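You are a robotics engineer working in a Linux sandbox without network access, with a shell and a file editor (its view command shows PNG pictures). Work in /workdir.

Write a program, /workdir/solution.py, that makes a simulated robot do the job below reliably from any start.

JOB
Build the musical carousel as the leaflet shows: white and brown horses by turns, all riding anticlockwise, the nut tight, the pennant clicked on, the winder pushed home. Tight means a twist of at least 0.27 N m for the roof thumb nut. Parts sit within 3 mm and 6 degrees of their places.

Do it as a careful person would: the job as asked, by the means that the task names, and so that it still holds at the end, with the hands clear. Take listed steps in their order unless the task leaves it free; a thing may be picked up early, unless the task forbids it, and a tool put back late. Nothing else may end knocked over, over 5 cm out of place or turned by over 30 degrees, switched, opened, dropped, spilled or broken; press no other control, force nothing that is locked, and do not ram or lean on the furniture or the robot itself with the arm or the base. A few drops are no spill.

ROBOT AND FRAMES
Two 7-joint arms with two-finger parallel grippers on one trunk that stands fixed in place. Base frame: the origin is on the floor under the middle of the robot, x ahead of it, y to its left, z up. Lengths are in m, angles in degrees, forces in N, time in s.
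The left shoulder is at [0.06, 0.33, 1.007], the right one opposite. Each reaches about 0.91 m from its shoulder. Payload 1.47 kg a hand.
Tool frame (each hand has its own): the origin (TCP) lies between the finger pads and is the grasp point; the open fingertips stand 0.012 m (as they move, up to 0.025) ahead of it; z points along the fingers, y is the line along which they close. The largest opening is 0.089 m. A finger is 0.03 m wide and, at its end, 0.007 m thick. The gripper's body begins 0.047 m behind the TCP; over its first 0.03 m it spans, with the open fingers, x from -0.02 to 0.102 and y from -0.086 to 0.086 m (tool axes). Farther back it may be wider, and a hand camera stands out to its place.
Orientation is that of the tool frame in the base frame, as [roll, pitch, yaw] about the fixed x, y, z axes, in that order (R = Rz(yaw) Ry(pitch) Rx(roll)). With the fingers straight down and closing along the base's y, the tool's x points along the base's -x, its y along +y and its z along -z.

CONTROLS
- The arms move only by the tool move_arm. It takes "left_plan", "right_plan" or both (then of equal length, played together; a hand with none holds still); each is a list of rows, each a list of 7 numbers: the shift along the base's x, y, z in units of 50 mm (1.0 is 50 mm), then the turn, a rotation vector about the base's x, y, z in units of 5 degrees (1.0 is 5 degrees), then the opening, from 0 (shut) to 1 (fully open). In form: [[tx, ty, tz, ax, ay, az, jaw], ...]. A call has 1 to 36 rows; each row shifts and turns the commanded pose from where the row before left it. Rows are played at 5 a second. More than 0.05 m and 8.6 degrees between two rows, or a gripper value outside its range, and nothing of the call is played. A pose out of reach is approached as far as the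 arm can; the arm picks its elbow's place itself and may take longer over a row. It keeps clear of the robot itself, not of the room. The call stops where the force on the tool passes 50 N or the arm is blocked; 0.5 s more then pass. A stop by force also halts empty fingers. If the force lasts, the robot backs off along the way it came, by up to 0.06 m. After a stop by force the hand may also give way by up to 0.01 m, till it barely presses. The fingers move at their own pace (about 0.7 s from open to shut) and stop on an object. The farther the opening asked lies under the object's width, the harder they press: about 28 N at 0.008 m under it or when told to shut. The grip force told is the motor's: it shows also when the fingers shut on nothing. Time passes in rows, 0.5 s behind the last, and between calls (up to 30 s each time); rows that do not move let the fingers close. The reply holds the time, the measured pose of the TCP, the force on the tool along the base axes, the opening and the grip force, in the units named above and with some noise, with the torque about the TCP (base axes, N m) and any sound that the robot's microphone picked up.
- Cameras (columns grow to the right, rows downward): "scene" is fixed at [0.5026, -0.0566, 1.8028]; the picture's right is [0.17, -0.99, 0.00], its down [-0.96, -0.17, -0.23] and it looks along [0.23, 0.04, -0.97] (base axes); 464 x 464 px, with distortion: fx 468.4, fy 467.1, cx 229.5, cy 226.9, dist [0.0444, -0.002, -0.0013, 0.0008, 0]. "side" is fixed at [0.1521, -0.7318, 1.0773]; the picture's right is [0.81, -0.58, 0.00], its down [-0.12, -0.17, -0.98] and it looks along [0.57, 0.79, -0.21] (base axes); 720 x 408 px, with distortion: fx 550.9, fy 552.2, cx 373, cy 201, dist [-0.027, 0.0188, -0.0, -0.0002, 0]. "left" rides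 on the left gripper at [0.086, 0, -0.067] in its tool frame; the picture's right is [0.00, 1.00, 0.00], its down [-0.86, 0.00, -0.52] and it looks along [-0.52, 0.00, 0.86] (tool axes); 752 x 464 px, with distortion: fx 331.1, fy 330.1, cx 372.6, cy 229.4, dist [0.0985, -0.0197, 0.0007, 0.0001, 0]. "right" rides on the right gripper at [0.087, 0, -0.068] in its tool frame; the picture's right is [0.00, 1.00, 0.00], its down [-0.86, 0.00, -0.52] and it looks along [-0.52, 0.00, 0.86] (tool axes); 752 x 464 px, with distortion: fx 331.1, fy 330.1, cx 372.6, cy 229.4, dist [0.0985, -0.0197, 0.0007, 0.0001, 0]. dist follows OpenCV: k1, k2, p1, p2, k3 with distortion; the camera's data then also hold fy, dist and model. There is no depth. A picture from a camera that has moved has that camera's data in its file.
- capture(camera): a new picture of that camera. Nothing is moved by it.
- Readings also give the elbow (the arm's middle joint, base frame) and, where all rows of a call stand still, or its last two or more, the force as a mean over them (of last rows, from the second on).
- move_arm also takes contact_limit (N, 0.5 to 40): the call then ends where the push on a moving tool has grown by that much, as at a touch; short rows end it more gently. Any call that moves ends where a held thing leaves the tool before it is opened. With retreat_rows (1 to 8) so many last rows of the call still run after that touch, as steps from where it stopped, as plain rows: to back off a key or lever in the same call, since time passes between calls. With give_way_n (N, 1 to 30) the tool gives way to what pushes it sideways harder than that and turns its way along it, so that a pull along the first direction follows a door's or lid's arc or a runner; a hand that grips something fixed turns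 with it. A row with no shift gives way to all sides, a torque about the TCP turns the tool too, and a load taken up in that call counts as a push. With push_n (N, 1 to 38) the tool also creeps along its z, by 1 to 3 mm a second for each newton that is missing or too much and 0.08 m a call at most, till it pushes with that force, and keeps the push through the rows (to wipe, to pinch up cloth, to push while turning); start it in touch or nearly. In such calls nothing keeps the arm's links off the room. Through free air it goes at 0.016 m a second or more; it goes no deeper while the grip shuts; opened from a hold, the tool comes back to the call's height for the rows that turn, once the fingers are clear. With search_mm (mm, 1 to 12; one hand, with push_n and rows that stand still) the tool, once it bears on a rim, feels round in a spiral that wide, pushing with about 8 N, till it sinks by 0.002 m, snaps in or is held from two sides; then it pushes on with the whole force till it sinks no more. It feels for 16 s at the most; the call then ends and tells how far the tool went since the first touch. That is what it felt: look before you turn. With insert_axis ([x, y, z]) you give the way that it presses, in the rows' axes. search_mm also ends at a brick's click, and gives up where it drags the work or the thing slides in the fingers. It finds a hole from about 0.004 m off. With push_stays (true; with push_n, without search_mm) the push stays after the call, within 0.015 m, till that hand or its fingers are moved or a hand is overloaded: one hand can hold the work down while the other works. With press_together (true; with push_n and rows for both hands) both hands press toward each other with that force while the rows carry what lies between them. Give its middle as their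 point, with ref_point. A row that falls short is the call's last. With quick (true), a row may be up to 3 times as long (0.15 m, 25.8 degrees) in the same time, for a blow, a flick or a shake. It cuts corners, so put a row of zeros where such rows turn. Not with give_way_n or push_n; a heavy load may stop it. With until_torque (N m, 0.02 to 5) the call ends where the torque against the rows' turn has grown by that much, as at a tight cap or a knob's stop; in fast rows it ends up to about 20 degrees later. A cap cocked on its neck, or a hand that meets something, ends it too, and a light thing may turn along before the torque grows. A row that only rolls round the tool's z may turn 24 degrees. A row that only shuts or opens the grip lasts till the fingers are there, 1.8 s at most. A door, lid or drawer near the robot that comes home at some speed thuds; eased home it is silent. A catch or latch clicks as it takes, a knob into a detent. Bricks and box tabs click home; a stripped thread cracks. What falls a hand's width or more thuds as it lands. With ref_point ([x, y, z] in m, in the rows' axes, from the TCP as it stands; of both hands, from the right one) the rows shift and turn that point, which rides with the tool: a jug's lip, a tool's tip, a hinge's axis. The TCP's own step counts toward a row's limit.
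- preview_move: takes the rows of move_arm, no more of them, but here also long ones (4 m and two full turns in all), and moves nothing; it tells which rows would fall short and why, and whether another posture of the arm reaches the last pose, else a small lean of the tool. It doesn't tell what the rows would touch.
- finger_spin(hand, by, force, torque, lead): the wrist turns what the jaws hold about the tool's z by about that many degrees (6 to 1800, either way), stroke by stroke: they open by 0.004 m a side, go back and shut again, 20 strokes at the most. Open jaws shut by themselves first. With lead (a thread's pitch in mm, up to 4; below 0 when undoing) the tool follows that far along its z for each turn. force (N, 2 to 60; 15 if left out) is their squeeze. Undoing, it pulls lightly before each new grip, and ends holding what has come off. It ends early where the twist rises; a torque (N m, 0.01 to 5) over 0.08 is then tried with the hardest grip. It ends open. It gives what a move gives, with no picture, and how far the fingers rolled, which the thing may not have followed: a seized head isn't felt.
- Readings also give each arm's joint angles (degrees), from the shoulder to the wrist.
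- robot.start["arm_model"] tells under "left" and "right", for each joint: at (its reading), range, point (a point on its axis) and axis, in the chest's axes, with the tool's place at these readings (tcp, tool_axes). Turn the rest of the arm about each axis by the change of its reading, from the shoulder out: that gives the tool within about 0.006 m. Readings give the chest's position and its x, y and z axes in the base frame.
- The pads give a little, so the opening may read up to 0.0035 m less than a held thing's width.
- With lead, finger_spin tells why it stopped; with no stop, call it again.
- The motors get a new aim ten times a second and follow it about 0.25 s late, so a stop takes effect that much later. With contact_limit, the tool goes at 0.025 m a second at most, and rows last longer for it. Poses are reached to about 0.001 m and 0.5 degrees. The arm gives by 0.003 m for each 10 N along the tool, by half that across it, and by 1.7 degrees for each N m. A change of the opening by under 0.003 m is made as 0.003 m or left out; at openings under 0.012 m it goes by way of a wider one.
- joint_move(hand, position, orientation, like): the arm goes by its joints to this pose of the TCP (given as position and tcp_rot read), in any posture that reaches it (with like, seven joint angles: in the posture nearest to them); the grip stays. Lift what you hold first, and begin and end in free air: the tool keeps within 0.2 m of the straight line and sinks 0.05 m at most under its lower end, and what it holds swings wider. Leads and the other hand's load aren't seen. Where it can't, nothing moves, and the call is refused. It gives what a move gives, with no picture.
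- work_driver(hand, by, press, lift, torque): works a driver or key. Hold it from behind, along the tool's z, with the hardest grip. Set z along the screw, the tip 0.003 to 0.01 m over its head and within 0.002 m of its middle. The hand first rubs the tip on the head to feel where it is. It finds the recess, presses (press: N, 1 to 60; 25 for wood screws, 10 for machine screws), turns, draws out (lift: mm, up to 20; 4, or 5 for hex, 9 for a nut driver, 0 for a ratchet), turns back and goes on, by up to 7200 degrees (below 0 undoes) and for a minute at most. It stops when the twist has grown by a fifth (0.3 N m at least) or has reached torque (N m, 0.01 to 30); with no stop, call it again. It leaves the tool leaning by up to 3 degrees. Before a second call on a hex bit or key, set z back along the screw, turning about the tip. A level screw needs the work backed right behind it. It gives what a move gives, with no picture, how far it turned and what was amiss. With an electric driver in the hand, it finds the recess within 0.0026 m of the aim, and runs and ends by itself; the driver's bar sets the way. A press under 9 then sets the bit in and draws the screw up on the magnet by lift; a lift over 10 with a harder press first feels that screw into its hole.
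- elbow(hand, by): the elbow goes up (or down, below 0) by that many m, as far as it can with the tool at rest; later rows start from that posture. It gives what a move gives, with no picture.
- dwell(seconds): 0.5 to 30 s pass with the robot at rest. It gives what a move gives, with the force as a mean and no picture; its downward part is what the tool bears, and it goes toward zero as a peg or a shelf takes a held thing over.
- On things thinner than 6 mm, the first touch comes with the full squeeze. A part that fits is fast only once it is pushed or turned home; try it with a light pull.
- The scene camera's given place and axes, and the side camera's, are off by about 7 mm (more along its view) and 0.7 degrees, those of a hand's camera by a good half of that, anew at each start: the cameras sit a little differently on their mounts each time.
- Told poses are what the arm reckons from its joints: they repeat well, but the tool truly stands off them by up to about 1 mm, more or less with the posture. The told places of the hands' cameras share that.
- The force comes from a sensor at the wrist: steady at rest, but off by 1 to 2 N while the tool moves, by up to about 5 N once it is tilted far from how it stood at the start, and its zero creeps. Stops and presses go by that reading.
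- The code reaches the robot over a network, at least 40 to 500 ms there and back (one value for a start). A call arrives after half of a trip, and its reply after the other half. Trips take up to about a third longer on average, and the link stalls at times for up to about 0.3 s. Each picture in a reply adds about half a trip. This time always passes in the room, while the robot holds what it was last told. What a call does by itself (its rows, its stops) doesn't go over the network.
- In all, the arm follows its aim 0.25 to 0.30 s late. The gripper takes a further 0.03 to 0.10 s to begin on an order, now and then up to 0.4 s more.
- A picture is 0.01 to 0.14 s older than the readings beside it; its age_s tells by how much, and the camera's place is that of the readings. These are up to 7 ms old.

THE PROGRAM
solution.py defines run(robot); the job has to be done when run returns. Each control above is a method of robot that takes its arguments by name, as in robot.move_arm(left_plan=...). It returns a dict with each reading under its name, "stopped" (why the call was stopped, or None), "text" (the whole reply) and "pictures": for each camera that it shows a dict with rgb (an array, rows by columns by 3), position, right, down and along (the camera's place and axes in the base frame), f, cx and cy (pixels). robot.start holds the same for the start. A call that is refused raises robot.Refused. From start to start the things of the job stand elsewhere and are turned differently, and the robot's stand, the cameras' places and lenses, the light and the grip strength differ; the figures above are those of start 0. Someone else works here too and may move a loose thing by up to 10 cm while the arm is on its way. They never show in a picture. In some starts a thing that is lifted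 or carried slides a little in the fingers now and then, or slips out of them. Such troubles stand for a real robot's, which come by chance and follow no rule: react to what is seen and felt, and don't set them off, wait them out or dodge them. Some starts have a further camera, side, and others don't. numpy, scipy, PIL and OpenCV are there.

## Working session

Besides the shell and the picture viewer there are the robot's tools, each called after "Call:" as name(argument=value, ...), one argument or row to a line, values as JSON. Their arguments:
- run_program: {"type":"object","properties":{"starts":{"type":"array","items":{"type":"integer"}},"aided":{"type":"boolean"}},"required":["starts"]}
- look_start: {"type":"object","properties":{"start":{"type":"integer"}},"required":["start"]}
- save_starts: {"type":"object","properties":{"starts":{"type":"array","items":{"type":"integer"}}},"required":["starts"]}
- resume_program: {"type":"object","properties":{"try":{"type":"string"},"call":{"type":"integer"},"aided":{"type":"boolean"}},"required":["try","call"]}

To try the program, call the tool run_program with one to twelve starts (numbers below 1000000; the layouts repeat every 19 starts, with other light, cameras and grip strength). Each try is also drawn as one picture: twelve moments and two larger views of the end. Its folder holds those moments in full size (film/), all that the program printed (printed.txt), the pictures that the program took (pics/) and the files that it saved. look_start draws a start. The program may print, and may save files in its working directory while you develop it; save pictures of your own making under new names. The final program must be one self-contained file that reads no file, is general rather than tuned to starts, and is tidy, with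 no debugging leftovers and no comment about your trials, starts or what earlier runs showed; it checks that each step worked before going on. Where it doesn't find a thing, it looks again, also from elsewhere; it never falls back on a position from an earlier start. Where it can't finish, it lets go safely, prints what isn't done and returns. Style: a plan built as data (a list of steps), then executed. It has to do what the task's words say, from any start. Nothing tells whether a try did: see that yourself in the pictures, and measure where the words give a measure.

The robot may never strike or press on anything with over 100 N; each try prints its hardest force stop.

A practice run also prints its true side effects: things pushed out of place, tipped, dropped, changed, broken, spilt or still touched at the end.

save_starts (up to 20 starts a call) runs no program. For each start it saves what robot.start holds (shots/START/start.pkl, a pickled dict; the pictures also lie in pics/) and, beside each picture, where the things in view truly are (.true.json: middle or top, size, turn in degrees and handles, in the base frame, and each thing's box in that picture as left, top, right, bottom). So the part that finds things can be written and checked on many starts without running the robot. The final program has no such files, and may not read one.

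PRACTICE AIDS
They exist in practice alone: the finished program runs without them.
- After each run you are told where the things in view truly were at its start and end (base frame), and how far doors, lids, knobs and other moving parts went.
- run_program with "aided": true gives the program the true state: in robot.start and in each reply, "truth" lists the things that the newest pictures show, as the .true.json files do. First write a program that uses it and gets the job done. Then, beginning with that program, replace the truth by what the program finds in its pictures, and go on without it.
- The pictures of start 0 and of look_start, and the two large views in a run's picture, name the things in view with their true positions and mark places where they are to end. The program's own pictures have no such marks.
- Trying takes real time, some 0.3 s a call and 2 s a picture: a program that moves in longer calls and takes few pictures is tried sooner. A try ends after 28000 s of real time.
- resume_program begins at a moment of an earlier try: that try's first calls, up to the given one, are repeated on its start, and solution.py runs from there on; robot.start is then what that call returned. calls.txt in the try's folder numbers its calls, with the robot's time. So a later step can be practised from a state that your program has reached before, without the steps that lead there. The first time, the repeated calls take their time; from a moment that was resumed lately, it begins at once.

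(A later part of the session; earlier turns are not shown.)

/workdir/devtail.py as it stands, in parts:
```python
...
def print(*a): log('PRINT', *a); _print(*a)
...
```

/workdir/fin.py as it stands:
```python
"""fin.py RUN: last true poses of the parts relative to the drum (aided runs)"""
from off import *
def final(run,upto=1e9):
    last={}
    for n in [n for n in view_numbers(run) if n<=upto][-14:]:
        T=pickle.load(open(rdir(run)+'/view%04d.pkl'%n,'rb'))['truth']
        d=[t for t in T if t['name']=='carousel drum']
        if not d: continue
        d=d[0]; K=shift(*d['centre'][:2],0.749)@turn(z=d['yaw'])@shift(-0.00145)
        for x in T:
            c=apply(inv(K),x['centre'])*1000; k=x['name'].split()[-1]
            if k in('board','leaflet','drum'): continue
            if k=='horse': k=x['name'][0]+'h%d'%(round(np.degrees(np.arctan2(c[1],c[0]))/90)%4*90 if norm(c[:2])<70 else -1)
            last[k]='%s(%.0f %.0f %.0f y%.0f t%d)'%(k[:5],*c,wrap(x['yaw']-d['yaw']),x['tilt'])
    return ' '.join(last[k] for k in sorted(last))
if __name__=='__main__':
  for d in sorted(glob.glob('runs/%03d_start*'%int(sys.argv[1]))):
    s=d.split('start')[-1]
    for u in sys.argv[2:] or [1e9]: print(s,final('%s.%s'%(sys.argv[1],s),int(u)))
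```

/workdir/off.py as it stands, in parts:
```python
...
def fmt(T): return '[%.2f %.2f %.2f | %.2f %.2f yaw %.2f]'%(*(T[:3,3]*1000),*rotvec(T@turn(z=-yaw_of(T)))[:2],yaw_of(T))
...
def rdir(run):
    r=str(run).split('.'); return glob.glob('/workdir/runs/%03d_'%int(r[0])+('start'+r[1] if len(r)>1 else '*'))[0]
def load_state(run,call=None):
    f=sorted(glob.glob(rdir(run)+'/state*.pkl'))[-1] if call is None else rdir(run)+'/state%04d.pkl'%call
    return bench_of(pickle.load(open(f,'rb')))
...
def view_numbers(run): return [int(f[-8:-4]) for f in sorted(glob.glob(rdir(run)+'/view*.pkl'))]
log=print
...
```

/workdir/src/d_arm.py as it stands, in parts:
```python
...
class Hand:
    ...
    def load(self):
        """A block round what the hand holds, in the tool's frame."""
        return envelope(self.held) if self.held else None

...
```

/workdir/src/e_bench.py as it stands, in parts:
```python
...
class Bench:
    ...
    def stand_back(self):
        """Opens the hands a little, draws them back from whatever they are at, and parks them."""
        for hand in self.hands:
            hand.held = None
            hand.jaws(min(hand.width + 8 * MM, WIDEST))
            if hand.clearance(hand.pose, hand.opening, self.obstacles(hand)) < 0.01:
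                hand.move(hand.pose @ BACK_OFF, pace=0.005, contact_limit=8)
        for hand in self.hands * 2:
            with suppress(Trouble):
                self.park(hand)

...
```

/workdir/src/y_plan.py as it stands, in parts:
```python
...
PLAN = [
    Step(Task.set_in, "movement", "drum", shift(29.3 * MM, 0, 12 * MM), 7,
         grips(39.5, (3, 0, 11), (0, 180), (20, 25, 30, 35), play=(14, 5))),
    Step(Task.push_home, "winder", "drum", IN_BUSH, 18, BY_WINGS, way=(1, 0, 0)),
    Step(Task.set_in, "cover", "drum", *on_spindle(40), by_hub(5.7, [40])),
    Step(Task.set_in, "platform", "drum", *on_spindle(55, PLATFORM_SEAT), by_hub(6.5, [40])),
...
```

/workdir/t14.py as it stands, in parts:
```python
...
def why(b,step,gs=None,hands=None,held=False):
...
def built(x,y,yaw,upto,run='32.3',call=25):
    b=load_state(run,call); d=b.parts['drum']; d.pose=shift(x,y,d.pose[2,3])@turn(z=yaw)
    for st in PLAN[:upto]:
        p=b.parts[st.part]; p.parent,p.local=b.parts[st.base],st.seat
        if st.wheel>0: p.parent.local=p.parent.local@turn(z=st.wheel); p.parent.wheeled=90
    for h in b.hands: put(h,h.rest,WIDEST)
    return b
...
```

```bash
cd /workdir && cat > /tmp/p.py <<'E'
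import sys; sys.path.insert(0,'/workdir')
from t14 import *
b=built(0.705,-0.01,-92,1); w=b.parts['winder']; print(fmt(w.pose), w.parent); why(b,PLAN[1])
for run in ['35.41']+['36.%d'%s for s in (42,43,54)]:
    n=[int(l.split()[1]) for l in open(rdir(run)+'/log.txt') if l.startswith('CHECKPOINT') and ' done' in l][0]
    b=load_state(run,n); print(run,fmt(b.parts['winder'].pose)); why(b,PLAN[1],hands=b.hands[1:])
E
python /tmp/p.py; cat t21.py | head -20
```

```text
[660.09 164.33 764.37 | -0.63 0.72 yaw -90.21] None
left 
right 180,16: J J 58/6 56/8 58/35; 180,25: 72/10 66/24 54/6 53/-2 52/24; 180,26: 70/9 65/19 54/6 53/-3 51/23; 180,27: 67/8 64/15 54/6 53/-4 50/22; 180,35: 59/-9 57/-11 51/0 50/-6 45/16
35.41 [660.52 164.03 765.15 | -0.12 1.54 yaw -90.37]
right 180,16: J J 57/6 56/15 57/44; 180,25: 74/10 66/12 51/6 50/5 52/28; 180,26: 71/8 65/8 51/6 49/5 51/26; 180,27: 69/4 64/4 50/6 49/5 50/24; 180,35: 58/-9 57/-9 47/6 45/2 45/13
36.42 [660.60 149.32 763.52 | -1.12 0.27 yaw -92.01]
right 180,16: 86/15 76/33 57/6 56/16 57/45; 180,25: 66/12 66/16 52/6 52/6 51/29; 180,26: 66/10 65/12 52/6 52/5 50/27; 180,27: 65/8 64/8 52/6 51/5 50/25; 180,35: 64/-4 60/-4 49/6 48/3 45/13
36.43 [660.08 163.91 764.21 | -0.45 1.24 yaw -90.11]
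right 180,16: J J 57/6 56/15 57/44; 180,25: 74/10 66/13 51/6 50/6 52/28; 180,26: 71/9 65/9 51/6 49/5 51/27; 180,27: 69/5 64/5 50/6 49/5 50/25; 180,35: 58/-8 57/-9 47/6 46/2 45/13
36.54 [665.64 182.24 763.63 | -0.33 0.56 yaw -90.23]
right 180,16: J J 59/6 57/18 59/45; 180,25: 96/10 73/14 53/6 51/6 53/30; 180,26: 89/8 69/10 52/6 51/5 52/29; 180,27: 85/6 67/6 51/6 50/5 52/27; 180,35: 67/-7 59/-7 49/6 48/4 46/13
from off import *
ims=[]
for run,n in (('35.38',696),('35.41',744),('35.37',621),('35.39',159)):
    v=load_view(run,n); b=v.bench; w=b.parts['winder']; o=outline_of(v,w,b.things,2.5); match_edges(o,2); c=v.project(w.middle)
    ims.append(draw(v,[o],2,(c[0]-70,c[1]-60,c[0]+70,c[1]+60)))
montage('a',ims,4)
```

Call:
run_program(
  starts=[51,52,53,55,56,57,58,59,60,61,62,63],
  aided=true,
)

```text
start 51: the program ran to its end; ended at 1148 s after 563 calls; force stops 0; side effects: none; picture: runs/037_start51/film.png
truly, at the start (base frame, m): carousel drum middle [0.71, -0.002, 0.854], turned -90.0 degrees; music movement middle [0.585, 0.165, 0.762], turned -90.0 degrees; drum cover middle [0.78, 0.28, 0.756], turned -90.0 degrees; carousel platform middle [0.62, 0.283, 0.758], turned -90.0 degrees; white carousel horse middle [0.581, -0.137, 0.797], turned -90.0 degrees; brown carousel horse middle [0.582, -0.227, 0.797], turned -90.0 degrees; white carousel horse middle [0.581, -0.317, 0.797], turned -90.0 degrees; brown carousel horse middle [0.646, -0.182, 0.797], turned -90.0 degrees; mirror column middle [0.645, -0.285, 0.792], turned -90.0 degrees; carousel roof middle [0.77, -0.275, 0.769], turned -90.0 degrees; carousel winder middle [0.66, 0.165, 0.764], turned -90.0 degrees; roof thumb nut middle [0.58, 0.09, 0.761], turned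 -90.0 degrees; carousel pennant middle [0.58, -0.047, 0.768], turned -90.0 degrees; carousel project board middle [0.71, 0.0, 0.751], turned -90.0 degrees
truly, at the end (base frame, m): carousel drum middle [0.714, -0.001, 0.854], turned -91.0 degrees; music movement middle [0.714, -0.029, 0.774], turned -91.0 degrees; drum cover middle [0.714, 0.0, 0.796], turned -91.0 degrees; carousel platform middle [0.714, 0.001, 0.813], turned -90.0 degrees; white carousel horse middle [0.716, -0.044, 0.856], turned -1.0 degrees; brown carousel horse middle [0.668, -0.001, 0.856], turned -90.0 degrees; white carousel horse middle [0.712, 0.046, 0.856], turned -179.0 degrees; brown carousel horse middle [0.761, 0.002, 0.856], turned 89.0 degrees; mirror column middle [0.714, 0.0, 0.865], turned -92.0 degrees; carousel roof middle [0.714, 0.0, 0.928], turned -91.0 degrees; carousel winder middle [0.713, -0.073, 0.773], turned -91.0 degrees; roof thumb nut middle [0.714, 0.0, 0.961], turned -82.0 degrees; carousel pennant middle [0.714, -0.006, 0.985], turned -91.0 degrees
The carousel is built.

start 52: the program ran to its end; ended at 1128 s after 574 calls; force stops 0; side effects: none; picture: runs/037_start52/film.png
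truly, at the start (base frame, m): carousel drum middle [0.71, 0.014, 0.854], turned -91.0 degrees; music movement middle [0.588, 0.183, 0.762], turned -91.0 degrees; drum cover middle [0.785, 0.294, 0.756], turned -91.0 degrees; carousel platform middle [0.625, 0.3, 0.758], turned -91.0 degrees; white carousel horse middle [0.579, -0.12, 0.797], turned -91.0 degrees; brown carousel horse middle [0.577, -0.21, 0.797], turned -91.0 degrees; white carousel horse middle [0.575, -0.3, 0.797], turned -91.0 degrees; brown carousel horse middle [0.643, -0.166, 0.797], turned -91.0 degrees; mirror column middle [0.64, -0.268, 0.792], turned -91.0 degrees; carousel roof middle [0.765, -0.261, 0.769], turned -91.0 degrees; carousel winder middle [0.663, 0.181, 0.764], turned -91.0 degrees; roof thumb nut middle [0.582, 0.108, 0.761], turned -91.0 degrees; carousel pennant middle [0.579, -0.029, 0.768], turned -91.0 degrees; carousel project board middle [0.71, 0.015, 0.751], turned -91.0 degrees
truly, at the end (base frame, m): carousel drum middle [0.713, 0.019, 0.854], turned -93.0 degrees; music movement middle [0.712, -0.01, 0.774], turned -93.0 degrees; drum cover middle [0.713, 0.02, 0.796], turned -93.0 degrees; carousel platform middle [0.713, 0.02, 0.813], turned -93.0 degrees; white carousel horse middle [0.713, -0.025, 0.856], turned -3.0 degrees; brown carousel horse middle [0.666, 0.021, 0.856], turned -94.0 degrees; white carousel horse middle [0.713, 0.065, 0.856], turned 178.0 degrees; brown carousel horse middle [0.758, 0.02, 0.856], turned 85.0 degrees; mirror column middle [0.713, 0.02, 0.865], turned -94.0 degrees; carousel roof middle [0.713, 0.02, 0.928], turned -93.0 degrees; carousel winder middle [0.709, -0.053, 0.773], turned -93.0 degrees; roof thumb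 nut middle [0.713, 0.02, 0.961], turned -83.0 degrees; carousel pennant middle [0.712, 0.013, 0.985], turned -95.0 degrees
The carousel is built.

start 53: the program ran to its end; ended at 1334 s after 666 calls; force stops 0; side effects: none; picture: runs/037_start53/film.png
truly, at the start (base frame, m): carousel drum middle [0.705, -0.013, 0.854], turned -92.0 degrees; music movement middle [0.585, 0.157, 0.762], turned -92.0 degrees; drum cover middle [0.783, 0.266, 0.756], turned -92.0 degrees; carousel platform middle [0.624, 0.274, 0.758], turned -92.0 degrees; white carousel horse middle [0.572, -0.145, 0.797], turned -92.0 degrees; brown carousel horse middle [0.57, -0.235, 0.797], turned -92.0 degrees; white carousel horse middle [0.567, -0.325, 0.797], turned -92.0 degrees; brown carousel horse middle [0.636, -0.192, 0.797], turned -92.0 degrees; mirror column middle [0.631, -0.294, 0.792], turned -92.0 degrees; carousel roof middle [0.757, -0.288, 0.769], turned -92.0 degrees; carousel winder middle [0.66, 0.154, 0.764], turned -92.0 degrees; roof thumb nut middle [0.578, 0.082, 0.761], turned -92.0 degrees; carousel pennant middle [0.574, -0.054, 0.768], turned -92.0 degrees; carousel project board middle [0.705, -0.012, 0.751], turned -92.0 degrees
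truly, at the end (base frame, m): carousel drum middle [0.708, -0.015, 0.854], turned -94.0 degrees; music movement middle [0.707, -0.043, 0.774], turned -94.0 degrees; drum cover middle [0.708, -0.014, 0.796], turned -94.0 degrees; carousel platform middle [0.708, -0.013, 0.813], turned -93.0 degrees; white carousel horse middle [0.708, -0.059, 0.856], turned -5.0 degrees; brown carousel horse middle [0.663, -0.013, 0.856], turned -93.0 degrees; white carousel horse middle [0.709, 0.032, 0.856], turned 178.0 degrees; brown carousel horse middle [0.754, -0.014, 0.856], turned 87.0 degrees; mirror column middle [0.709, -0.013, 0.865], turned -94.0 degrees; carousel roof middle [0.709, -0.013, 0.928], turned -94.0 degrees; carousel winder middle [0.703, -0.087, 0.773], turned -94.0 degrees; roof thumb nut middle [0.708, -0.013, 0.961], turned -82.0 degrees; carousel pennant middle [0.708, -0.02, 0.985], turned -95.0 degrees
Once more, since the nut isn't where it was.
The carousel is built.

start 55: the program ran to its end; ended at 1307 s after 632 calls; force stops 0; side effects: none; picture: runs/037_start55/film.png
truly, at the start (base frame, m): carousel drum middle [0.701, 0.003, 0.854], turned -92.0 degrees; music movement middle [0.58, 0.173, 0.762], turned -92.0 degrees; drum cover middle [0.778, 0.282, 0.756], turned -92.0 degrees; carousel platform middle [0.618, 0.29, 0.758], turned -92.0 degrees; white carousel horse middle [0.569, -0.129, 0.797], turned -92.0 degrees; brown carousel horse middle [0.566, -0.219, 0.797], turned -92.0 degrees; white carousel horse middle [0.564, -0.309, 0.797], turned -92.0 degrees; brown carousel horse middle [0.632, -0.176, 0.797], turned -92.0 degrees; mirror column middle [0.628, -0.279, 0.792], turned -92.0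 degrees; carousel roof middle [0.753, -0.272, 0.769], turned -92.0 degrees; carousel winder middle [0.655, 0.17, 0.764], turned -92.0 degrees; roof thumb nut middle [0.573, 0.098, 0.761], turned -92.0 degrees; carousel pennant middle [0.57, -0.039, 0.768], turned -92.0 degrees; carousel project board middle [0.701, 0.004, 0.751], turned -92.0 degrees
truly, at the end (base frame, m): carousel drum middle [0.704, 0.003, 0.854], turned -93.0 degrees; music movement middle [0.702, -0.025, 0.774], turned -93.0 degrees; drum cover middle [0.704, 0.005, 0.796], turned -92.0 degrees; carousel platform middle [0.704, 0.005, 0.813], turned -92.0 degrees; white carousel horse middle [0.704, -0.04, 0.856], turned -4.0 degrees; brown carousel horse middle [0.659, 0.007, 0.856], turned -95.0 degrees; white carousel horse middle [0.704, 0.051, 0.856], turned 179.0 degrees; brown carousel horse middle [0.749, 0.005, 0.856], turned 82.0 degrees; mirror column middle [0.704, 0.005, 0.865], turned -89.0 degrees; carousel roof middle [0.704, 0.005, 0.928], turned -94.0 degrees; carousel winder middle [0.7, -0.068, 0.773], turned -93.0 degrees; roof thumb nut middle [0.704, 0.005, 0.961], turned -83.0 degrees; carousel pennant middle [0.703, -0.002, 0.985], turned -96.0 degrees
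Once more, since the second white horse sits 0.2 mm and 4.0 degrees off.
The carousel is built.

start 56: the program ran to its end; ended at 1296 s after 581 calls; force stops 0; side effects: none; picture: runs/037_start56/film.png
truly, at the start (base frame, m): carousel drum middle [0.704, 0.007, 0.854], turned -91.0 degrees; music movement middle [0.583, 0.176, 0.762], turned -91.0 degrees; drum cover middle [0.781, 0.287, 0.756], turned -91.0 degrees; carousel platform middle [0.621, 0.294, 0.758], turned -91.0 degrees; white carousel horse middle [0.573, -0.126, 0.797], turned -91.0 degrees; brown carousel horse middle [0.571, -0.216, 0.797], turned -91.0 degrees; white carousel horse middle [0.568, -0.306, 0.797], turned -91.0 degrees; brown carousel horse middle [0.636, -0.172, 0.797], turned -91.0 degrees; mirror column middle [0.633, -0.275, 0.792], turned -91.0 degrees; carousel roof middle [0.758, -0.268, 0.769], turned -91.0 degrees; carousel winder middle [0.658, 0.174, 0.764], turned -91.0 degrees; roof thumb nut middle [0.576, 0.102, 0.761], turned -91.0 degrees; carousel pennant middle [0.573, -0.035, 0.768], turned -91.0 degrees; carousel project board middle [0.704, 0.009, 0.751], turned -91.0 degrees
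truly, at the end (base frame, m): carousel drum middle [0.709, 0.01, 0.854], turned -93.0 degrees; music movement middle [0.707, -0.018, 0.774], turned -93.0 degrees; drum cover middle [0.708, 0.011, 0.796], turned -93.0 degrees; carousel platform middle [0.708, 0.011, 0.813], turned -93.0 degrees; white carousel horse middle [0.709, -0.034, 0.856], turned -5.0 degrees; brown carousel horse middle [0.664, 0.011, 0.856], turned -94.0 degrees; white carousel horse middle [0.711, 0.056, 0.856], turned 179.0 degrees; brown carousel horse middle [0.755, 0.011, 0.856], turned 87.0 degrees; mirror column middle [0.709, 0.011, 0.865], turned -93.0 degrees; carousel roof middle [0.709, 0.011, 0.928], turned -93.0 degrees; carousel winder middle [0.705, -0.062, 0.773], turned -93.0 degrees; roof thumb nut middle [0.709, 0.011, 0.961], turned -79.0 degrees; carousel pennant middle [0.708, 0.004, 0.985], turned -96.0 degrees
Once more, since the first white horse sits 0.2 mm and 4.1 degrees off.
The carousel is built.

start 57: the program ran to its end; ended at 1295 s after 590 calls; force stops 0; side effects: none; picture: runs/037_start57/film.png
truly, at the start (base frame, m): carousel drum middle [0.704, -0.012, 0.854], turned -91.0 degrees; music movement middle [0.582, 0.157, 0.762], turned -91.0 degrees; drum cover middle [0.779, 0.268, 0.756], turned -91.0 degrees; carousel platform middle [0.62, 0.274, 0.758], turned -91.0 degrees; white carousel horse middle [0.573, -0.146, 0.797], turned -91.0 degrees; brown carousel horse middle [0.572, -0.236, 0.797], turned -91.0 degrees; white carousel horse middle [0.57, -0.326, 0.797], turned -91.0 degrees; brown carousel horse middle [0.637, -0.192, 0.797], turned -91.0 degrees; mirror column middle [0.634, -0.295, 0.792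], turned -91.0 degrees; carousel roof middle [0.759, -0.287, 0.769], turned -91.0 degrees; carousel winder middle [0.657, 0.155, 0.764], turned -91.0 degrees; roof thumb nut middle [0.576, 0.082, 0.761], turned -91.0 degrees; carousel pennant middle [0.573, -0.055, 0.768], turned -91.0 degrees; carousel project board middle [0.704, -0.011, 0.751], turned -91.0 degrees
truly, at the end (base frame, m): carousel drum middle [0.707, -0.011, 0.854], turned -93.0 degrees; music movement middle [0.706, -0.039, 0.774], turned -94.0 degrees; drum cover middle [0.707, -0.01, 0.796], turned -93.0 degrees; carousel platform middle [0.707, -0.009, 0.813], turned -92.0 degrees; white carousel horse middle [0.707, -0.054, 0.856], turned -3.0 degrees; brown carousel horse middle [0.662, -0.01, 0.856], turned -94.0 degrees; white carousel horse middle [0.707, 0.034, 0.856], turned 179.0 degrees; brown carousel horse middle [0.754, -0.01, 0.856], turned 89.0 degrees; mirror column middle [0.707, -0.009, 0.865], turned -93.0 degrees; carousel roof middle [0.707, -0.009, 0.928], turned -93.0 degrees; carousel winder middle [0.704, -0.083, 0.773], turned -93.0 degrees; roof thumb nut middle [0.707, -0.009, 0.961], turned -84.0 degrees; carousel pennant middle [0.707, -0.016, 0.985], turned -95.0 degrees
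Once more, since the roof isn't where it was.
The carousel is built.

start 58: the program ran to its end; ended at 1440 s after 675 calls; force stops 0; side effects: none; picture: runs/037_start58/film.png
truly, at the start (base frame, m): carousel drum middle [0.707, 0.003, 0.854], turned -90.0 degrees; music movement middle [0.582, 0.17, 0.762], turned -90.0 degrees; drum cover middle [0.777, 0.284, 0.756], turned -90.0 degrees; carousel platform middle [0.617, 0.288, 0.758], turned -90.0 degrees; white carousel horse middle [0.578, -0.133, 0.797], turned -90.0 degrees; brown carousel horse middle [0.578, -0.223, 0.797], turned -90.0 degrees; white carousel horse middle [0.578, -0.313, 0.797], turned -90.0 degrees; brown carousel horse middle [0.643, -0.178, 0.797], turned -90.0 degrees; mirror column middle [0.641, -0.281, 0.792], turned -90.0 degrees; carousel roof middle [0.766, -0.271, 0.769], turned -90.0 degrees; carousel winder middle [0.657, 0.169, 0.764], turned -90.0 degrees; roof thumb nut middle [0.577, 0.095, 0.761], turned -90.0 degrees; carousel pennant middle [0.577, -0.042, 0.768], turned -90.0 degrees; carousel project board middle [0.707, 0.004, 0.751], turned -90.0 degrees
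truly, at the end (base frame, m): carousel drum middle [0.711, 0.008, 0.854], turned -92.0 degrees; music movement middle [0.71, -0.02, 0.774], turned -93.0 degrees; drum cover middle [0.712, 0.01, 0.796], turned -92.0 degrees; carousel platform middle [0.711, 0.01, 0.813], turned -92.0 degrees; white carousel horse middle [0.712, -0.035, 0.856], turned -3.0 degrees; brown carousel horse middle [0.667, 0.01, 0.856], turned -92.0 degrees; white carousel horse middle [0.71, 0.056, 0.856], turned -179.0 degrees; brown carousel horse middle [0.758, 0.011, 0.856], turned 85.0 degrees; mirror column middle [0.712, 0.01, 0.865], turned -92.0 degrees; carousel roof middle [0.712, 0.01, 0.928], turned -93.0 degrees; carousel winder middle [0.708, -0.064, 0.773], turned -92.0 degrees; roof thumb nut middle [0.711, 0.01, 0.961], turned -92.0 degrees; carousel pennant middle [0.711, 0.003, 0.985], turned -92.0 degrees
Once more, since the platform slipped out of the fingers.
Once more, since the nut isn't where it was.
Once more, since the winder sits 2.2 mm and 4.2 degrees off.
The carousel is built.

start 59: the program ran to its end; ended at 1331 s after 589 calls; force stops 0; side effects: none; picture: runs/037_start59/film.png
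truly, at the start (base frame, m): carousel drum middle [0.704, 0.017, 0.854], turned -92.0 degrees; music movement middle [0.584, 0.188, 0.762], turned -92.0 degrees; drum cover middle [0.782, 0.297, 0.756], turned -92.0 degrees; carousel platform middle [0.622, 0.304, 0.758], turned -92.0 degrees; white carousel horse middle [0.571, -0.114, 0.797], turned -92.0 degrees; brown carousel horse middle [0.569, -0.204, 0.797], turned -92.0 degrees; white carousel horse middle [0.566, -0.294, 0.797], turned -92.0 degrees; brown carousel horse middle [0.635, -0.161, 0.797], turned -92.0 degrees; mirror column middle [0.63, -0.264, 0.792], turned -92.0 degrees; carousel roof middle [0.756, -0.258, 0.769], turned -92.0 degrees; carousel winder middle [0.659, 0.185, 0.764], turned -92.0 degrees; roof thumb nut middle [0.577, 0.113, 0.761], turned -92.0 degrees; carousel pennant middle [0.572, -0.024, 0.768], turned -92.0 degrees; carousel project board middle [0.704, 0.019, 0.751], turned -92.0 degrees
truly, at the end (base frame, m): carousel drum middle [0.705, 0.018, 0.854], turned -92.0 degrees; music movement middle [0.704, -0.01, 0.774], turned -91.0 degrees; drum cover middle [0.705, 0.019, 0.796], turned -92.0 degrees; carousel platform middle [0.705, 0.02, 0.813], turned -91.0 degrees; white carousel horse middle [0.706, -0.025, 0.856], turned -2.0 degrees; brown carousel horse middle [0.659, 0.019, 0.856], turned -94.0 degrees; white carousel horse middle [0.703, 0.065, 0.856], turned -180.0 degrees; brown carousel horse middle [0.751, 0.021, 0.856], turned 90.0 degrees; mirror column middle [0.705, 0.02, 0.865], turned -93.0 degrees; carousel roof middle [0.705, 0.02, 0.928], turned -92.0 degrees; carousel winder middle [0.702, -0.054, 0.773], turned -92.0 degrees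; roof thumb nut middle [0.705, 0.02, 0.961], turned -80.0 degrees; carousel pennant middle [0.705, 0.013, 0.985], turned -91.0 degrees
Once more, since the roof slipped out of the fingers.
The carousel is built.

start 60: the program ran to its end; ended at 1218 s after 614 calls; force stops 0; side effects: none; picture: runs/037_start60/film.png
truly, at the start (base frame, m): carousel drum middle [0.71, -0.002, 0.854], turned -90.0 degrees; music movement middle [0.585, 0.165, 0.762], turned -90.0 degrees; drum cover middle [0.78, 0.28, 0.756], turned -90.0 degrees; carousel platform middle [0.62, 0.283, 0.758], turned -90.0 degrees; white carousel horse middle [0.581, -0.137, 0.797], turned -90.0 degrees; brown carousel horse middle [0.581, -0.227, 0.797], turned -90.0 degrees; white carousel horse middle [0.581, -0.317, 0.797], turned -90.0 degrees; brown carousel horse middle [0.646, -0.182, 0.797], turned -90.0 degrees; mirror column middle [0.645, -0.285, 0.792], turned -90.0 degrees; carousel roof middle [0.77, -0.275, 0.769], turned -90.0 degrees; carousel winder middle [0.66, 0.164, 0.764], turned -90.0 degrees; roof thumb nut middle [0.58, 0.09, 0.761], turned -90.0 degrees; carousel pennant middle [0.58, -0.047, 0.768], turned -90.0 degrees; carousel project board middle [0.71, 0.0, 0.751], turned -90.0 degrees
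truly, at the end (base frame, m): carousel drum middle [0.717, 0.002, 0.854], turned -94.0 degrees; music movement middle [0.715, -0.026, 0.774], turned -94.0 degrees; drum cover middle [0.716, 0.003, 0.796], turned -92.0 degrees; carousel platform middle [0.716, 0.003, 0.813], turned -93.0 degrees; white carousel horse middle [0.717, 0.05, 0.856], turned 176.0 degrees; brown carousel horse middle [0.673, 0.004, 0.856], turned -92.0 degrees; white carousel horse middle [0.717, -0.042, 0.856], turned -5.0 degrees; brown carousel horse middle [0.763, 0.003, 0.856], turned 85.0 degrees; mirror column middle [0.716, 0.003, 0.865], turned -93.0 degrees; carousel roof middle [0.716, 0.003, 0.928], turned -93.0 degrees; carousel winder middle [0.712, -0.07, 0.773], turned -94.0 degrees; roof thumb nut middle [0.717, 0.004, 0.961], turned -86.0 degrees; carousel pennant middle [0.716, -0.003, 0.985], turned -92.0 degrees
The carousel is built.

start 61: the program ran to its end; ended at 1642 s after 670 calls; force stops 0; side effects: none; picture: runs/037_start61/film.png
truly, at the start (base frame, m): carousel drum middle [0.706, -0.018, 0.854], turned -91.0 degrees; music movement middle [0.585, 0.151, 0.762], turned -91.0 degrees; drum cover middle [0.782, 0.262, 0.756], turned -91.0 degrees; carousel platform middle [0.622, 0.269, 0.758], turned -91.0 degrees; white carousel horse middle [0.574, -0.151, 0.797], turned -91.0 degrees; brown carousel horse middle [0.572, -0.241, 0.797], turned -91.0 degrees; white carousel horse middle [0.57, -0.331, 0.797], turned -91.0 degrees; brown carousel horse middle [0.638, -0.197, 0.797], turned -91.0 degrees; mirror column middle [0.635, -0.3, 0.792], turned -91.0 degrees; carousel roof middle [0.76, -0.293, 0.769],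 turned -91.0 degrees; carousel winder middle [0.66, 0.149, 0.764], turned -91.0 degrees; roof thumb nut middle [0.578, 0.077, 0.761], turned -91.0 degrees; carousel pennant middle [0.575, -0.06, 0.768], turned -91.0 degrees; carousel project board middle [0.706, -0.016, 0.751], turned -91.0 degrees
truly, at the end (base frame, m): carousel drum middle [0.706, -0.017, 0.854], turned -91.0 degrees; music movement middle [0.706, -0.046, 0.774], turned -91.0 degrees; drum cover middle [0.706, -0.016, 0.796], turned -99.0 degrees; carousel platform middle [0.706, -0.016, 0.813], turned -91.0 degrees; white carousel horse middle [0.708, -0.061, 0.856], turned -2.0 degrees; brown carousel horse middle [0.659, -0.017, 0.856], turned -93.0 degrees; white carousel horse middle [0.704, 0.029, 0.856], turned 180.0 degrees; brown carousel horse middle [0.751, -0.017, 0.856], turned 90.0 degrees; mirror column middle [0.707, -0.016, 0.865], turned -91.0 degrees; carousel roof middle [0.706, -0.016, 0.928], turned -91.0 degrees; carousel winder middle [0.705, -0.09, 0.773], turned -91.0 degrees; roof thumb nut middle [0.58, 0.077, 0.761], turned -77.0 degrees; carousel pennant middle [0.575, -0.06, 0.768], turned -91.0 degrees
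Once more, since the second brown horse slipped out of the fingers.
Once more, since the left hand fell short of its aim.
Once more, since the left hand fell short of its aim.
Once more, since the left hand fell short of its aim.
Once more, since the left hand fell short of its aim.
Once more, since the left hand fell short of its aim.
Once more, since the left hand fell short of its aim.
Stopped, since the left hand fell short of its aim.
Not done: screw on the nut, tighten the nut, set in the pennant, click on the pennant, push home the winder, level the winder.

start 62: the program ran to its end; ended at 1189 s after 595 calls; force stops 0; side effects: none; picture: runs/037_start62/film.png
truly, at the start (base frame, m): carousel drum middle [0.71, -0.002, 0.854], turned -90.0 degrees; music movement middle [0.585, 0.165, 0.762], turned -90.0 degrees; drum cover middle [0.78, 0.28, 0.756], turned -90.0 degrees; carousel platform middle [0.62, 0.283, 0.758], turned -90.0 degrees; white carousel horse middle [0.581, -0.137, 0.797], turned -90.0 degrees; brown carousel horse middle [0.581, -0.227, 0.797], turned -90.0 degrees; white carousel horse middle [0.581, -0.317, 0.797], turned -90.0 degrees; brown carousel horse middle [0.646, -0.182, 0.797], turned -90.0 degrees; mirror column middle [0.645, -0.285, 0.792], turned -90.0 degrees; carousel roof middle [0.77, -0.275, 0.769], turned -90.0 degrees; carousel winder middle [0.66, 0.164, 0.764], turned -90.0 degrees; roof thumb nut middle [0.58, 0.09, 0.761], turned -90.0 degrees; carousel pennant middle [0.58, -0.047, 0.768], turned -90.0 degrees; carousel project board middle [0.71, 0.0, 0.751], turned -90.0 degrees
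truly, at the end (base frame, m): carousel drum middle [0.714, 0.005, 0.854], turned -93.0 degrees; music movement middle [0.713, -0.023, 0.774], turned -93.0 degrees; drum cover middle [0.714, 0.006, 0.796], turned -92.0 degrees; carousel platform middle [0.714, 0.007, 0.813], turned -93.0 degrees; white carousel horse middle [0.714, -0.039, 0.856], turned -3.0 degrees; brown carousel horse middle [0.668, 0.008, 0.856], turned -94.0 degrees; white carousel horse middle [0.715, 0.051, 0.856], turned 178.0 degrees; brown carousel horse middle [0.759, 0.005, 0.856], turned 88.0 degrees; mirror column middle [0.714, 0.006, 0.865], turned -93.0 degrees; carousel roof middle [0.714, 0.006, 0.928], turned -92.0 degrees; carousel winder middle [0.711, -0.067, 0.773], turned -93.0 degrees; roof thumb nut middle [0.714, 0.007, 0.961], turned -84.0 degrees; carousel pennant middle [0.714, 0.0, 0.985], turned -93.0 degrees
The carousel is built.

start 63: the program ran to its end; ended at 2368 s after 690 calls; force stops 0; side effects: mc horse2 on the floor; picture: runs/037_start63/film.png
truly, at the start (base frame, m): carousel drum middle [0.71, -0.002, 0.854], turned -90.0 degrees; music movement middle [0.585, 0.165, 0.762], turned -90.0 degrees; drum cover middle [0.78, 0.28, 0.756], turned -90.0 degrees; carousel platform middle [0.62, 0.283, 0.758], turned -90.0 degrees; white carousel horse middle [0.581, -0.137, 0.797], turned -90.0 degrees; brown carousel horse middle [0.581, -0.227, 0.797], turned -90.0 degrees; white carousel horse middle [0.581, -0.317, 0.797], turned -90.0 degrees; brown carousel horse middle [0.646, -0.182, 0.797], turned -90.0 degrees; mirror column middle [0.645, -0.285, 0.792], turned -90.0 degrees; carousel roof middle [0.77,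 -0.275, 0.769], turned -90.0 degrees; carousel winder middle [0.66, 0.164, 0.764], turned -90.0 degrees; roof thumb nut middle [0.58, 0.09, 0.761], turned -90.0 degrees; carousel pennant middle [0.58, -0.047, 0.768], turned -90.0 degrees; carousel project board middle [0.71, 0.0, 0.751], turned -90.0 degrees
truly, at the end (base frame, m): carousel drum middle [0.71, -0.001, 0.854], turned -90.0 degrees; music movement middle [0.711, -0.029, 0.774], turned -90.0 degrees; drum cover middle [0.71, 0.0, 0.796], turned -90.0 degrees; carousel platform middle [0.71, 0.001, 0.813], turned -90.0 degrees; white carousel horse middle [0.582, -0.139, 0.797], turned -90.0 degrees; brown carousel horse middle [0.665, -0.001, 0.856], turned -90.0 degrees; white carousel horse middle [0.694, 0.084, 0.006], turned 52.0 degrees; brown carousel horse middle [0.753, 0.001, 0.856], turned 90.0 degrees; mirror column middle [0.645, -0.285, 0.792], turned -90.0 degrees; carousel roof middle [0.77, -0.275, 0.769], turned -90.0 degrees; carousel winder middle [0.711, -0.073, 0.773], turned -90.0 degrees; roof thumb nut middle [0.58, 0.09, 0.761], turned -90.0 degrees; carousel pennant middle [0.58, -0.047, 0.768], turned -90.0 degrees
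Once more, since the cover slipped out of the fingers.
Once more, since the first white horse slipped out of the fingers.
Once more, since the first white horse is not to be found.
Once more, since the first white horse isn't where it was.
Once more, since the first white horse is not to be found.
Once more, since the first white horse is not to be found.
Once more, since the first white horse is not to be found.
Stopped, since the first white horse is not to be found.
Not done: mount the first white horse, mount the second white horse, set in the column, set in the roof, screw on the nut, tighten the nut, set in the pennant, click on the pennant, push home the winder, level the winder.
```

```bash
cd /workdir; python fin.py 37 | sed 's/ colum([^)]*)//; s/ cover([^)]*)//; s/ movem([^)]*)//; s/ roof([^)]*)//; s/([-0-9]* [-0-9]* 107 /(/g'; sed -n '/STEP screw on/,/PRINT/p' runs/037_start61/log.txt | grep -v capture | sed 's/move_ //; s/contact_limit/cl/; s/ M\[[^]]*\]//; s/ T\[[^]]*\]//; s/ F\[[^]]*\]//' | cut -c1-200 | head -24
```

```text
51 bh270(y1 t3) bh90(y-180 t3) nut(0 -0 212 y9 t0) penna(6 0 236 y0 t0) platf(-1 -0 64 y1 t0) wh0(y90 t3) wh180(y-88 t3) winde(73 0 24 y0 t2)
52 bh270(y-1 t3) bh90(y178 t3) nut(0 -0 212 y10 t0) penna(7 -1 236 y-2 t0) platf(0 -0 64 y0 t0) wh0(y90 t3) wh180(y-89 t3) winde(74 -0 24 y0 t2)
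53 bh270(y1 t3) bh90(y-179 t3) nut(-1 -0 212 y12 t0) penna(6 0 236 y-1 t0) platf(-1 -0 64 y1 t0) wh0(y89 t3) wh180(y-88 t3) winde(74 0 24 y0 t2)
55 bh270(y-2 t0) bh90(y175 t3) nut(-1 -0 212 y10 t0) penna(6 -1 236 y-3 t0) platf(-1 -0 64 y1 t0) wh0(y89 t3) wh180(y-88 t3) winde(73 -0 24 y0 t2)
56 bh270(y-1 t3) bh90(y-180 t3) nut(0 -0 212 y14 t0) penna(7 -1 236 y-3 t0) platf(1 -1 64 y0 t0) wh0(y88 t3) wh180(y-88 t0) winde(74 -0 24 y0 t2)
57 bh270(y-1 t3) bh90(y-178 t3) nut(-1 -0 212 y9 t0) penna(6 0 236 y-2 t0) platf(-1 -0 64 y1 t0) wh0(y90 t3) wh180(y-88 t3) winde(74 1 24 y0 t2)
58 bh270(y0 t3) bh90(y177 t3) nut(-1 -0 212 y0 t0) penna(6 0 236 y0 t0) platf(-1 -0 64 y0 t0) wh0(y89 t3) wh180(y-87 t3) winde(74 -0 24 y0 t2)
59 bh270(y-2 t3) bh90(y-178 t3) nut(-1 -0 212 y12 t0) penna(6 0 236 y1 t0) platf(-1 -0 64 y1 t0) wh0(y90 t3) wh180(y-88 t3) winde(74 -0 24 y0 t2)
60 bh270(y2 t3) bh90(y179 t3) nut(-1 -0 212 y8 t0) penna(7 -1 236 y2 t0) platf(1 -1 64 y1 t0) wh0(y89 t3) wh180(y-90 t3) winde(74 0 24 y0 t2)
61 bh270(y-2 t3) bh90(y-179 t0) nut(-90 -129 12 y14 t0) penna(47 -130 19 y0 t0) platf(0 -0 64 y0 t0) wh0(y89 t3) wh180(y-89 t3) winde(74 0 24 y0 t5)
62 bh270(y-1 t3) bh90(y-179 t0) nut(-1 -0 212 y9 t0) penna(6 0 236 y0 t0) platf(-1 -0 64 y0 t0) wh0(y90 t3) wh180(y-89 t3) winde(74 1 24 y0 t2)
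63 bh270(y0 t3) bh90(y-180 t3) nut(-90 -130 12 y0 t0) penna(47 -130 19 y0 t0) platf(-1 0 64 y0 t0) wh-1(-84 -16 -743 y142 t90) winde(73 1 24 y0 t4)
STEP screw on the nut left heading -60 tilt 25 [1.47 -2.55 30.93 | -134.23 -77.50 yaw -60.00]
 #376 r n19 t873 p[500.2 -480.1 1030.9] r[-180. -0.1 -60. ] w31.2 g0 q[-99 -12 74 109 12 74 32]
 #377 l n18 t877 p[553.8 60.9 834.3] r[-179.9 -25. 29. ] w50.4 g0 q[160 -43 -114 112 -75 64 111]
TAKE nut [-0.42 -0.14 -0.00 | 0.00 0.00 yaw -0.00] err [-0.60 1.00 1.12 | -0.02 0.00 yaw 0.02] dru 83/105 cov 92/33 pla 78/56 nut 79/64 pen 86/97
TRUE nut [0.578, 0.077, 0.761] off [0.48 1. -0.23] yaw -91.0 believed -91.1 tilt 0 [0.749, 0.773]
 #379 l n3 t879 p[561.5 68. 812.7] r[179.8 -25.1 28.7] w39.6 g0 q[160 -45 -117 112 -78 62 112]
 #380 l n7 {'cl': 4} t881 p[575. 76. 781.1] r[-179.8 -24.8 29.1] w39.6 g0 q[162 -49 -120 109 -82 61 112]
 #381 l n2 t882 p[574.8 75.8 781.1] r[-179.8 -24.9 29. ] w39.6 g0 q[162 -49 -120 109 -82 61 112]
 #382 l n2 t884 p[574.5 74.9 781.3] r[-179.8 -24.9 29. ] w24.0 g28 q[162 -49 -120 109 -82 62 113]
 #383 l n4 t885 p[574.1 75.5 806.5] r[-179.8 -24.9 29. ] w24.0 g28 q[160 -47 -118 110 -79 63 110]
 #384 l n15 t889 p[665.3 15.8 1001.1] r[179.7 -25. 29.2] w24.0 g28 q[175 -66 -88 67 -94 101 89]
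  | left hand out of reach, approached as far as the arm can: row 12 (row 12: joint 1 at its end (1 is at the shoulder); short by 0.023 m and 0.0 degrees)
CHECKPOINT 384 trouble cpu 178
 #385 l n2 t890 p[665.5 15.9 1003.6] r[179.7 -25. 29.2] w24.0 g29 q[175 -64 -90 67 -92 100 89]
 #386 l n2 {'cl': 4} t892 p[665.9 18. 1010.9] r[179.6 -24.9 29.6] w24.0 g28 q[176 -65 -88 66 -93 102 88]
 #387 l n13 t895 p[573.8 74.4 800.7] r[-180. -25. 28.9] w24.0 g28 q[151 -76 -95 110 -102 89 111]
 #388 l n4 {'cl': 4} t897 p[574.6 75.2 781.9] r[-180. -25. 28.9] w24.0 g28 q[152 -77 -97 110 -103 88 112]
PRINT Once more, since the left hand fell short of its aim.
STEP screw on the nut left heading -60 tilt 25 [1.47 -2.55 30.93 | -134.23 -77.50 yaw -60.00]
 #423 l n18 t1000 p[553.7 62.4 835.8] r[-180. -25.3 28.9] w49.7 g0 q[156 -50 -107 112 -81 71 112]
TAKE nut [-0.28 0.03 -0.00 | 0.00 -0.00 yaw -0.00] err [-0.19 0.98 0.96 | -0.06 0.01 yaw 0.06] dru 81/108 cov 87/36 pla 74/61 nut 83/63 pen 87/94
TRUE nut [0.579, 0.077, 0.761] off [0.81 0.42 -0.83] yaw -91.0 believed -91.1 tilt 0 [0.749, 0.773]
 #425 l n3 t1002 p[561.7 69. 813.7] r[-179.9 -24.7 28.8] w39.6 g0 q[156 -52 -110 111 -83 70 112]
 #426 l n8 {'cl': 4} t1005 p[574.9 76.3 781.2] r[-179.9 -25.4 28.8] w39.6 g0 q[158 -55 -114 110 -88 68 113]
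```

```bash
cd /workdir && sed -n '/STEP mount the first white/,$p' runs/037_start63/log.txt | grep -v capture | grep -v "w88.8 g0" | grep -v -E "^(REFIT|CHECKP|TRUE plat)" | sed 's/move_ //; s/contact_limit/cl/; s/ M\[[^]]*\]//; s/ T\[[^]]*\]//; s/ F\[[^]]*\]//; s/ q\[[^]]*\]//' | cut -c1-170 | head -36
```

```text
STEP mount the first white horse right heading -30 tilt 40 [3.92 -2.26 98.73 | -70.00 -121.24 yaw -30.00]
 #255 l n16 t554 p[500.3 480.3 1029.7] r[180. 0. 60.1] w88.7 g0
 #256 r n14 t557 p[567.6 -362.9 893. ] r[-173.4 -41.4 55.5] w49.6 g0
TAKE first white horse [-0.03 -0.03 0.00 | 0.49 0.69 yaw -0.06] err [-0.29 -0.04 -0.02 | 0.05 -0.02 yaw 0.01] roo 85/387 col 52/163 fwhor 72/214 swhor 75/105
TRUE first white horse [0.582, -0.319, 0.797] off [-0.36 -0.14 0.16] yaw -90.0 believed -90.2 tilt 6 [0.746, 0.847]
 #258 r n3 t559 p[572.9 -349.2 873.1] r[-173.3 -42.4 55.6] w27.5 g0
 #259 r n8 {'cl': 4} t561 p[583.3 -327.4 847.7] r[-173.2 -42.4 55. ] w27.5 g0
 #260 r n2 t562 p[583.3 -327.5 847. ] r[-173.3 -42.4 55.1] w11.6 g28
 #261 r n4 t564 p[582.8 -327.4 872.8] r[-173.2 -42.4 55. ] w11.6 g28
 #262 r n29 t567 p[590.5 -269.3 899.7] r[-174.7 -34. 37.7] w0.0 g23 STOP stopped in row 4 (right hand): the held thing left the tool; the commanded pose is now the measur
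PRINT Once more, since the first white horse slipped out of the fingers.
 #263 l n2 t568 p[500.6 481.1 1029.7] r[180. 0. 60.1] w88.7 g0
  | heard: thud, thud
 #264 r n2 t570 p[590.5 -269.4 899.7] r[-174.6 -34. 37.7] w8.1 g0
 #265 r n13 {'cl': 8} t573 p[567.5 -294.2 949.4] r[-174.7 -34.1 37.7] w8.1 g0
 #266 r n19 t578 p[498.7 -478.8 1031. ] r[180. -0.2 -59.8] w8.1 g0
 #267 l n17 t582 p[727. 109.3 939.9] r[-179.8 30. 75.2] w88.7 g0
 #268 r n18 t586 p[659. -40.4 958.3] r[179.8 30.3 -120.1] w88.7 g0
LEFT first white horse [0.41 -0.12 0.21 | 0.43 0.51 yaw -0.09] dru 86/384 cov 86/77 pla 86/541 roo 90/140 col 79/65 fwhor 7/489 swhor 82/90 fbhor 81/416 sbhor 81/407 nut 
TRUE first white horse [0.753, 0.001, 0.856] off [42.98 -46.13 0.5 ] yaw 90.0 believed 179.6 tilt 3 [0.808, 0.904]
 #271 l n2 t591 p[727. 109.4 940.2] r[-179.8 30. 75.2] w88.7 g0
 #272 r n2 t592 p[659. -40.6 958.4] r[179.8 30.3 -120.1] w88.7 g0
 #273 l n17 t596 p[500.9 479.5 1030. ] r[180. 0. 59.7] w88.7 g0
 #274 r n18 t601 p[500.2 -481. 1030.8] r[-179.7 -0.1 -59.9] w88.7 g0
 #275 l n23 t606 p[671.1 179.2 909.5] r[-179.9 -10.2 -89.7] w88.7 g0
 #277 l n13 t610 p[621. 174.7 915.8] r[179.7 5.3 -160.3] w88.7 g0
 #279 l n35 t618 p[691. 197.9 938.8] r[-179.8 -0.1 90.3] w88.7 g0
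 #281 l n10 t621 p[598.6 166.4 890.4] r[179.8 25. 124.8] w88.7 g0
 #283 l n22 t627 p[654.6 188.4 960.6] r[179.9 -21.8 15.2] w88.7 g0
 #285 l n14 t631 p[501.2 480.4 1030.2] r[180. -0.1 59.8] w88.7 g0
 #286 r n23 t636 p[670.9 -181.1 908.6] r[180. -10.1 89.8] w88.7 g0
 #288 r n13 t640 p[621.5 -174.6 915.3] r[179.9 4.9 160.1] w88.7 g0
 #290 r n35 t648 p[690.4 -197.8 938.3] r[-179.8 0.2 -90.1] w88.7 g0
 #292 r n10 t652 p[598.7 -167.8 892.1] r[-180. 25. -125.] w88.7 g0
 #294 r n22 t657 p[654.1 -189. 959.7] r[179.6 -21.7 -14.8] w88.7 g0
 #296 r n14 t661 p[500.9 -479.2 1031. ] r[-179.9 -0.3 -60.1] w88.7 g0
```

```bash
cd /workdir && sed -n '/#296 /,$p' runs/037_start63/log.txt | grep -E "^(LOCATE|FOUND|TRUE first|STEP|TAKE|PRINT)|heard" | cut -c1-150 | head -14; python - <<'E'
from off import *
for n in view_numbers('37.63'):
    if 256<n<300:
        T=pickle.load(open(rdir('37.63')+'/view%04d.pkl'%n,'rb'))['truth']
        print(n,[t['centre'] for t in T if 'white' in t['name']],end='; ')
E
echo; grep -E "^ #[0-9]+ [a-z_]* l " runs/037_start61/log.txt | sed 's/move_ //; s/ {[^}]*}//; s/ F\[.* q\[/ q[/' | awk '{n=substr($1,2)+0; if(n>200 && n<345) print}' | grep -E "p\[(49|50)[0-9.]* 4[78]" | cut -c1-110;  grep -E "^(STEP|PRINT)" runs/037_start61/log.txt | sed -n 6,12p | cut -c1-80
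```

```text
LOCATE first white horse
LOCATE first white horse
LOCATE first white horse
PRINT Once more, since the first white horse is not to be found.
TRUE first white horse [0.753, 0.001, 0.856] off [41.77 -45.54 0.11] yaw 90.0 believed 179.5 tilt 3 [0.808, 0.904]
LOCATE first white horse
LOCATE first white horse
LOCATE first white horse 0.32/66
FOUND first white horse [645.13 -96.89 907.27 | -64.74 16.30 yaw 96.82]
TRUE first white horse [0.665, -0.001, 0.856] off [9.07 53.56 -70.43] yaw -90.0 believed 96.8 tilt 3 [0.807, 0.905]
STEP mount the first white horse left heading 10 tilt 50 [9.30 1.64 98.50 | 22.57 -128.03 yaw 10.00]
TAKE first white horse [0.02 0.00 -0.00 | -0.03 -0.02 yaw -0.11] err [0.48 0.04 -0.14 | -0.02 -0.02 yaw 0.05] dru 94/95 pla 86/46 roo 89/186 col 88/60
TRUE first white horse [0.665, -0.001, 0.856] off [9.09 53.56 -70.44] yaw -90.0 believed 96.7 tilt 3 [0.807, 0.905]
PRINT Once more, since the first white horse isn't where it was.
257 [[0.582, -0.139, 0.797], [0.582, -0.319, 0.797]]; 269 [[0.582, -0.139, 0.797], [0.694, 0.084, 0.006]]; 270 [[0.582, -0.139, 0.797], [0.694, 0.084, 0.006]]; 276 [[0.582, -0.139, 0.797], [0.694, 0.084, 0.006]]; 278 [[0.582, -0.139, 0.797], [0.694, 0.084, 0.006]]; 280 [[0.582, -0.139, 0.797], [0.694, 0.084, 0.006]]; 282 [[0.582, -0.139, 0.797], [0.694, 0.084, 0.006]]; 284 [[0.582, -0.139, 0.797], [0.694, 0.084, 0.006]]; 287 [[0.582, -0.139, 0.797], [0.694, 0.084, 0.006]]; 289 [[0.582, -0.139, 0.797], [0.694, 0.084, 0.006]]; 291 [[0.582, -0.139, 0.797], [0.694, 0.084, 0.006]]; 293 [[0.582, -0.139, 0.797], [0.694, 0.084, 0.006]]; 295 [[0.582, -0.139, 0.797], [0.694, 0.084, 0.006]]; 298 [[0.582, -0.139, 0.797], [0.694, 0.084, 0.006]]; 
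 #250 l n27 t611 p[497.4 481.5 1029.3] r[-179.9 0. 60.1] q[83 -50 -72 106 -47 93 77]
 #282 l n16 t682 p[499.2 480.3 1031.3] r[-179.9 -0.1 60. ] q[83 -49 -73 106 -46 92 76]
 #308 l n16 t733 p[499.2 479.8 1030.9] r[-179.9 0.1 60.2] q[83 -48 -73 106 -45 91 76]
 #332 l n18 t776 p[499.1 480.4 1030.8] r[-180.  0.1 60.1] q[82 -47 -73 106 -44 90 75]
STEP mount the second brown horse right heading -30 tilt 20 [2.10 -1.21 101.54 |
PRINT Once more, since the second brown horse slipped out of the fingers.
STEP set down the second brown horse left heading -90 tilt 130 [-0.00 -24.12 80.
STEP set down the second brown horse left heading -90 tilt 100 [-0.00 -22.65 90.
STEP mount the second brown horse right heading -30 tilt 20 [2.10 -1.21 101.54 |
STEP mount the first white horse right heading -30 tilt 40 [3.92 -2.26 98.73 | -
STEP mount the second white horse right heading -150 tilt 20 [-2.10 -1.21 101.54
```

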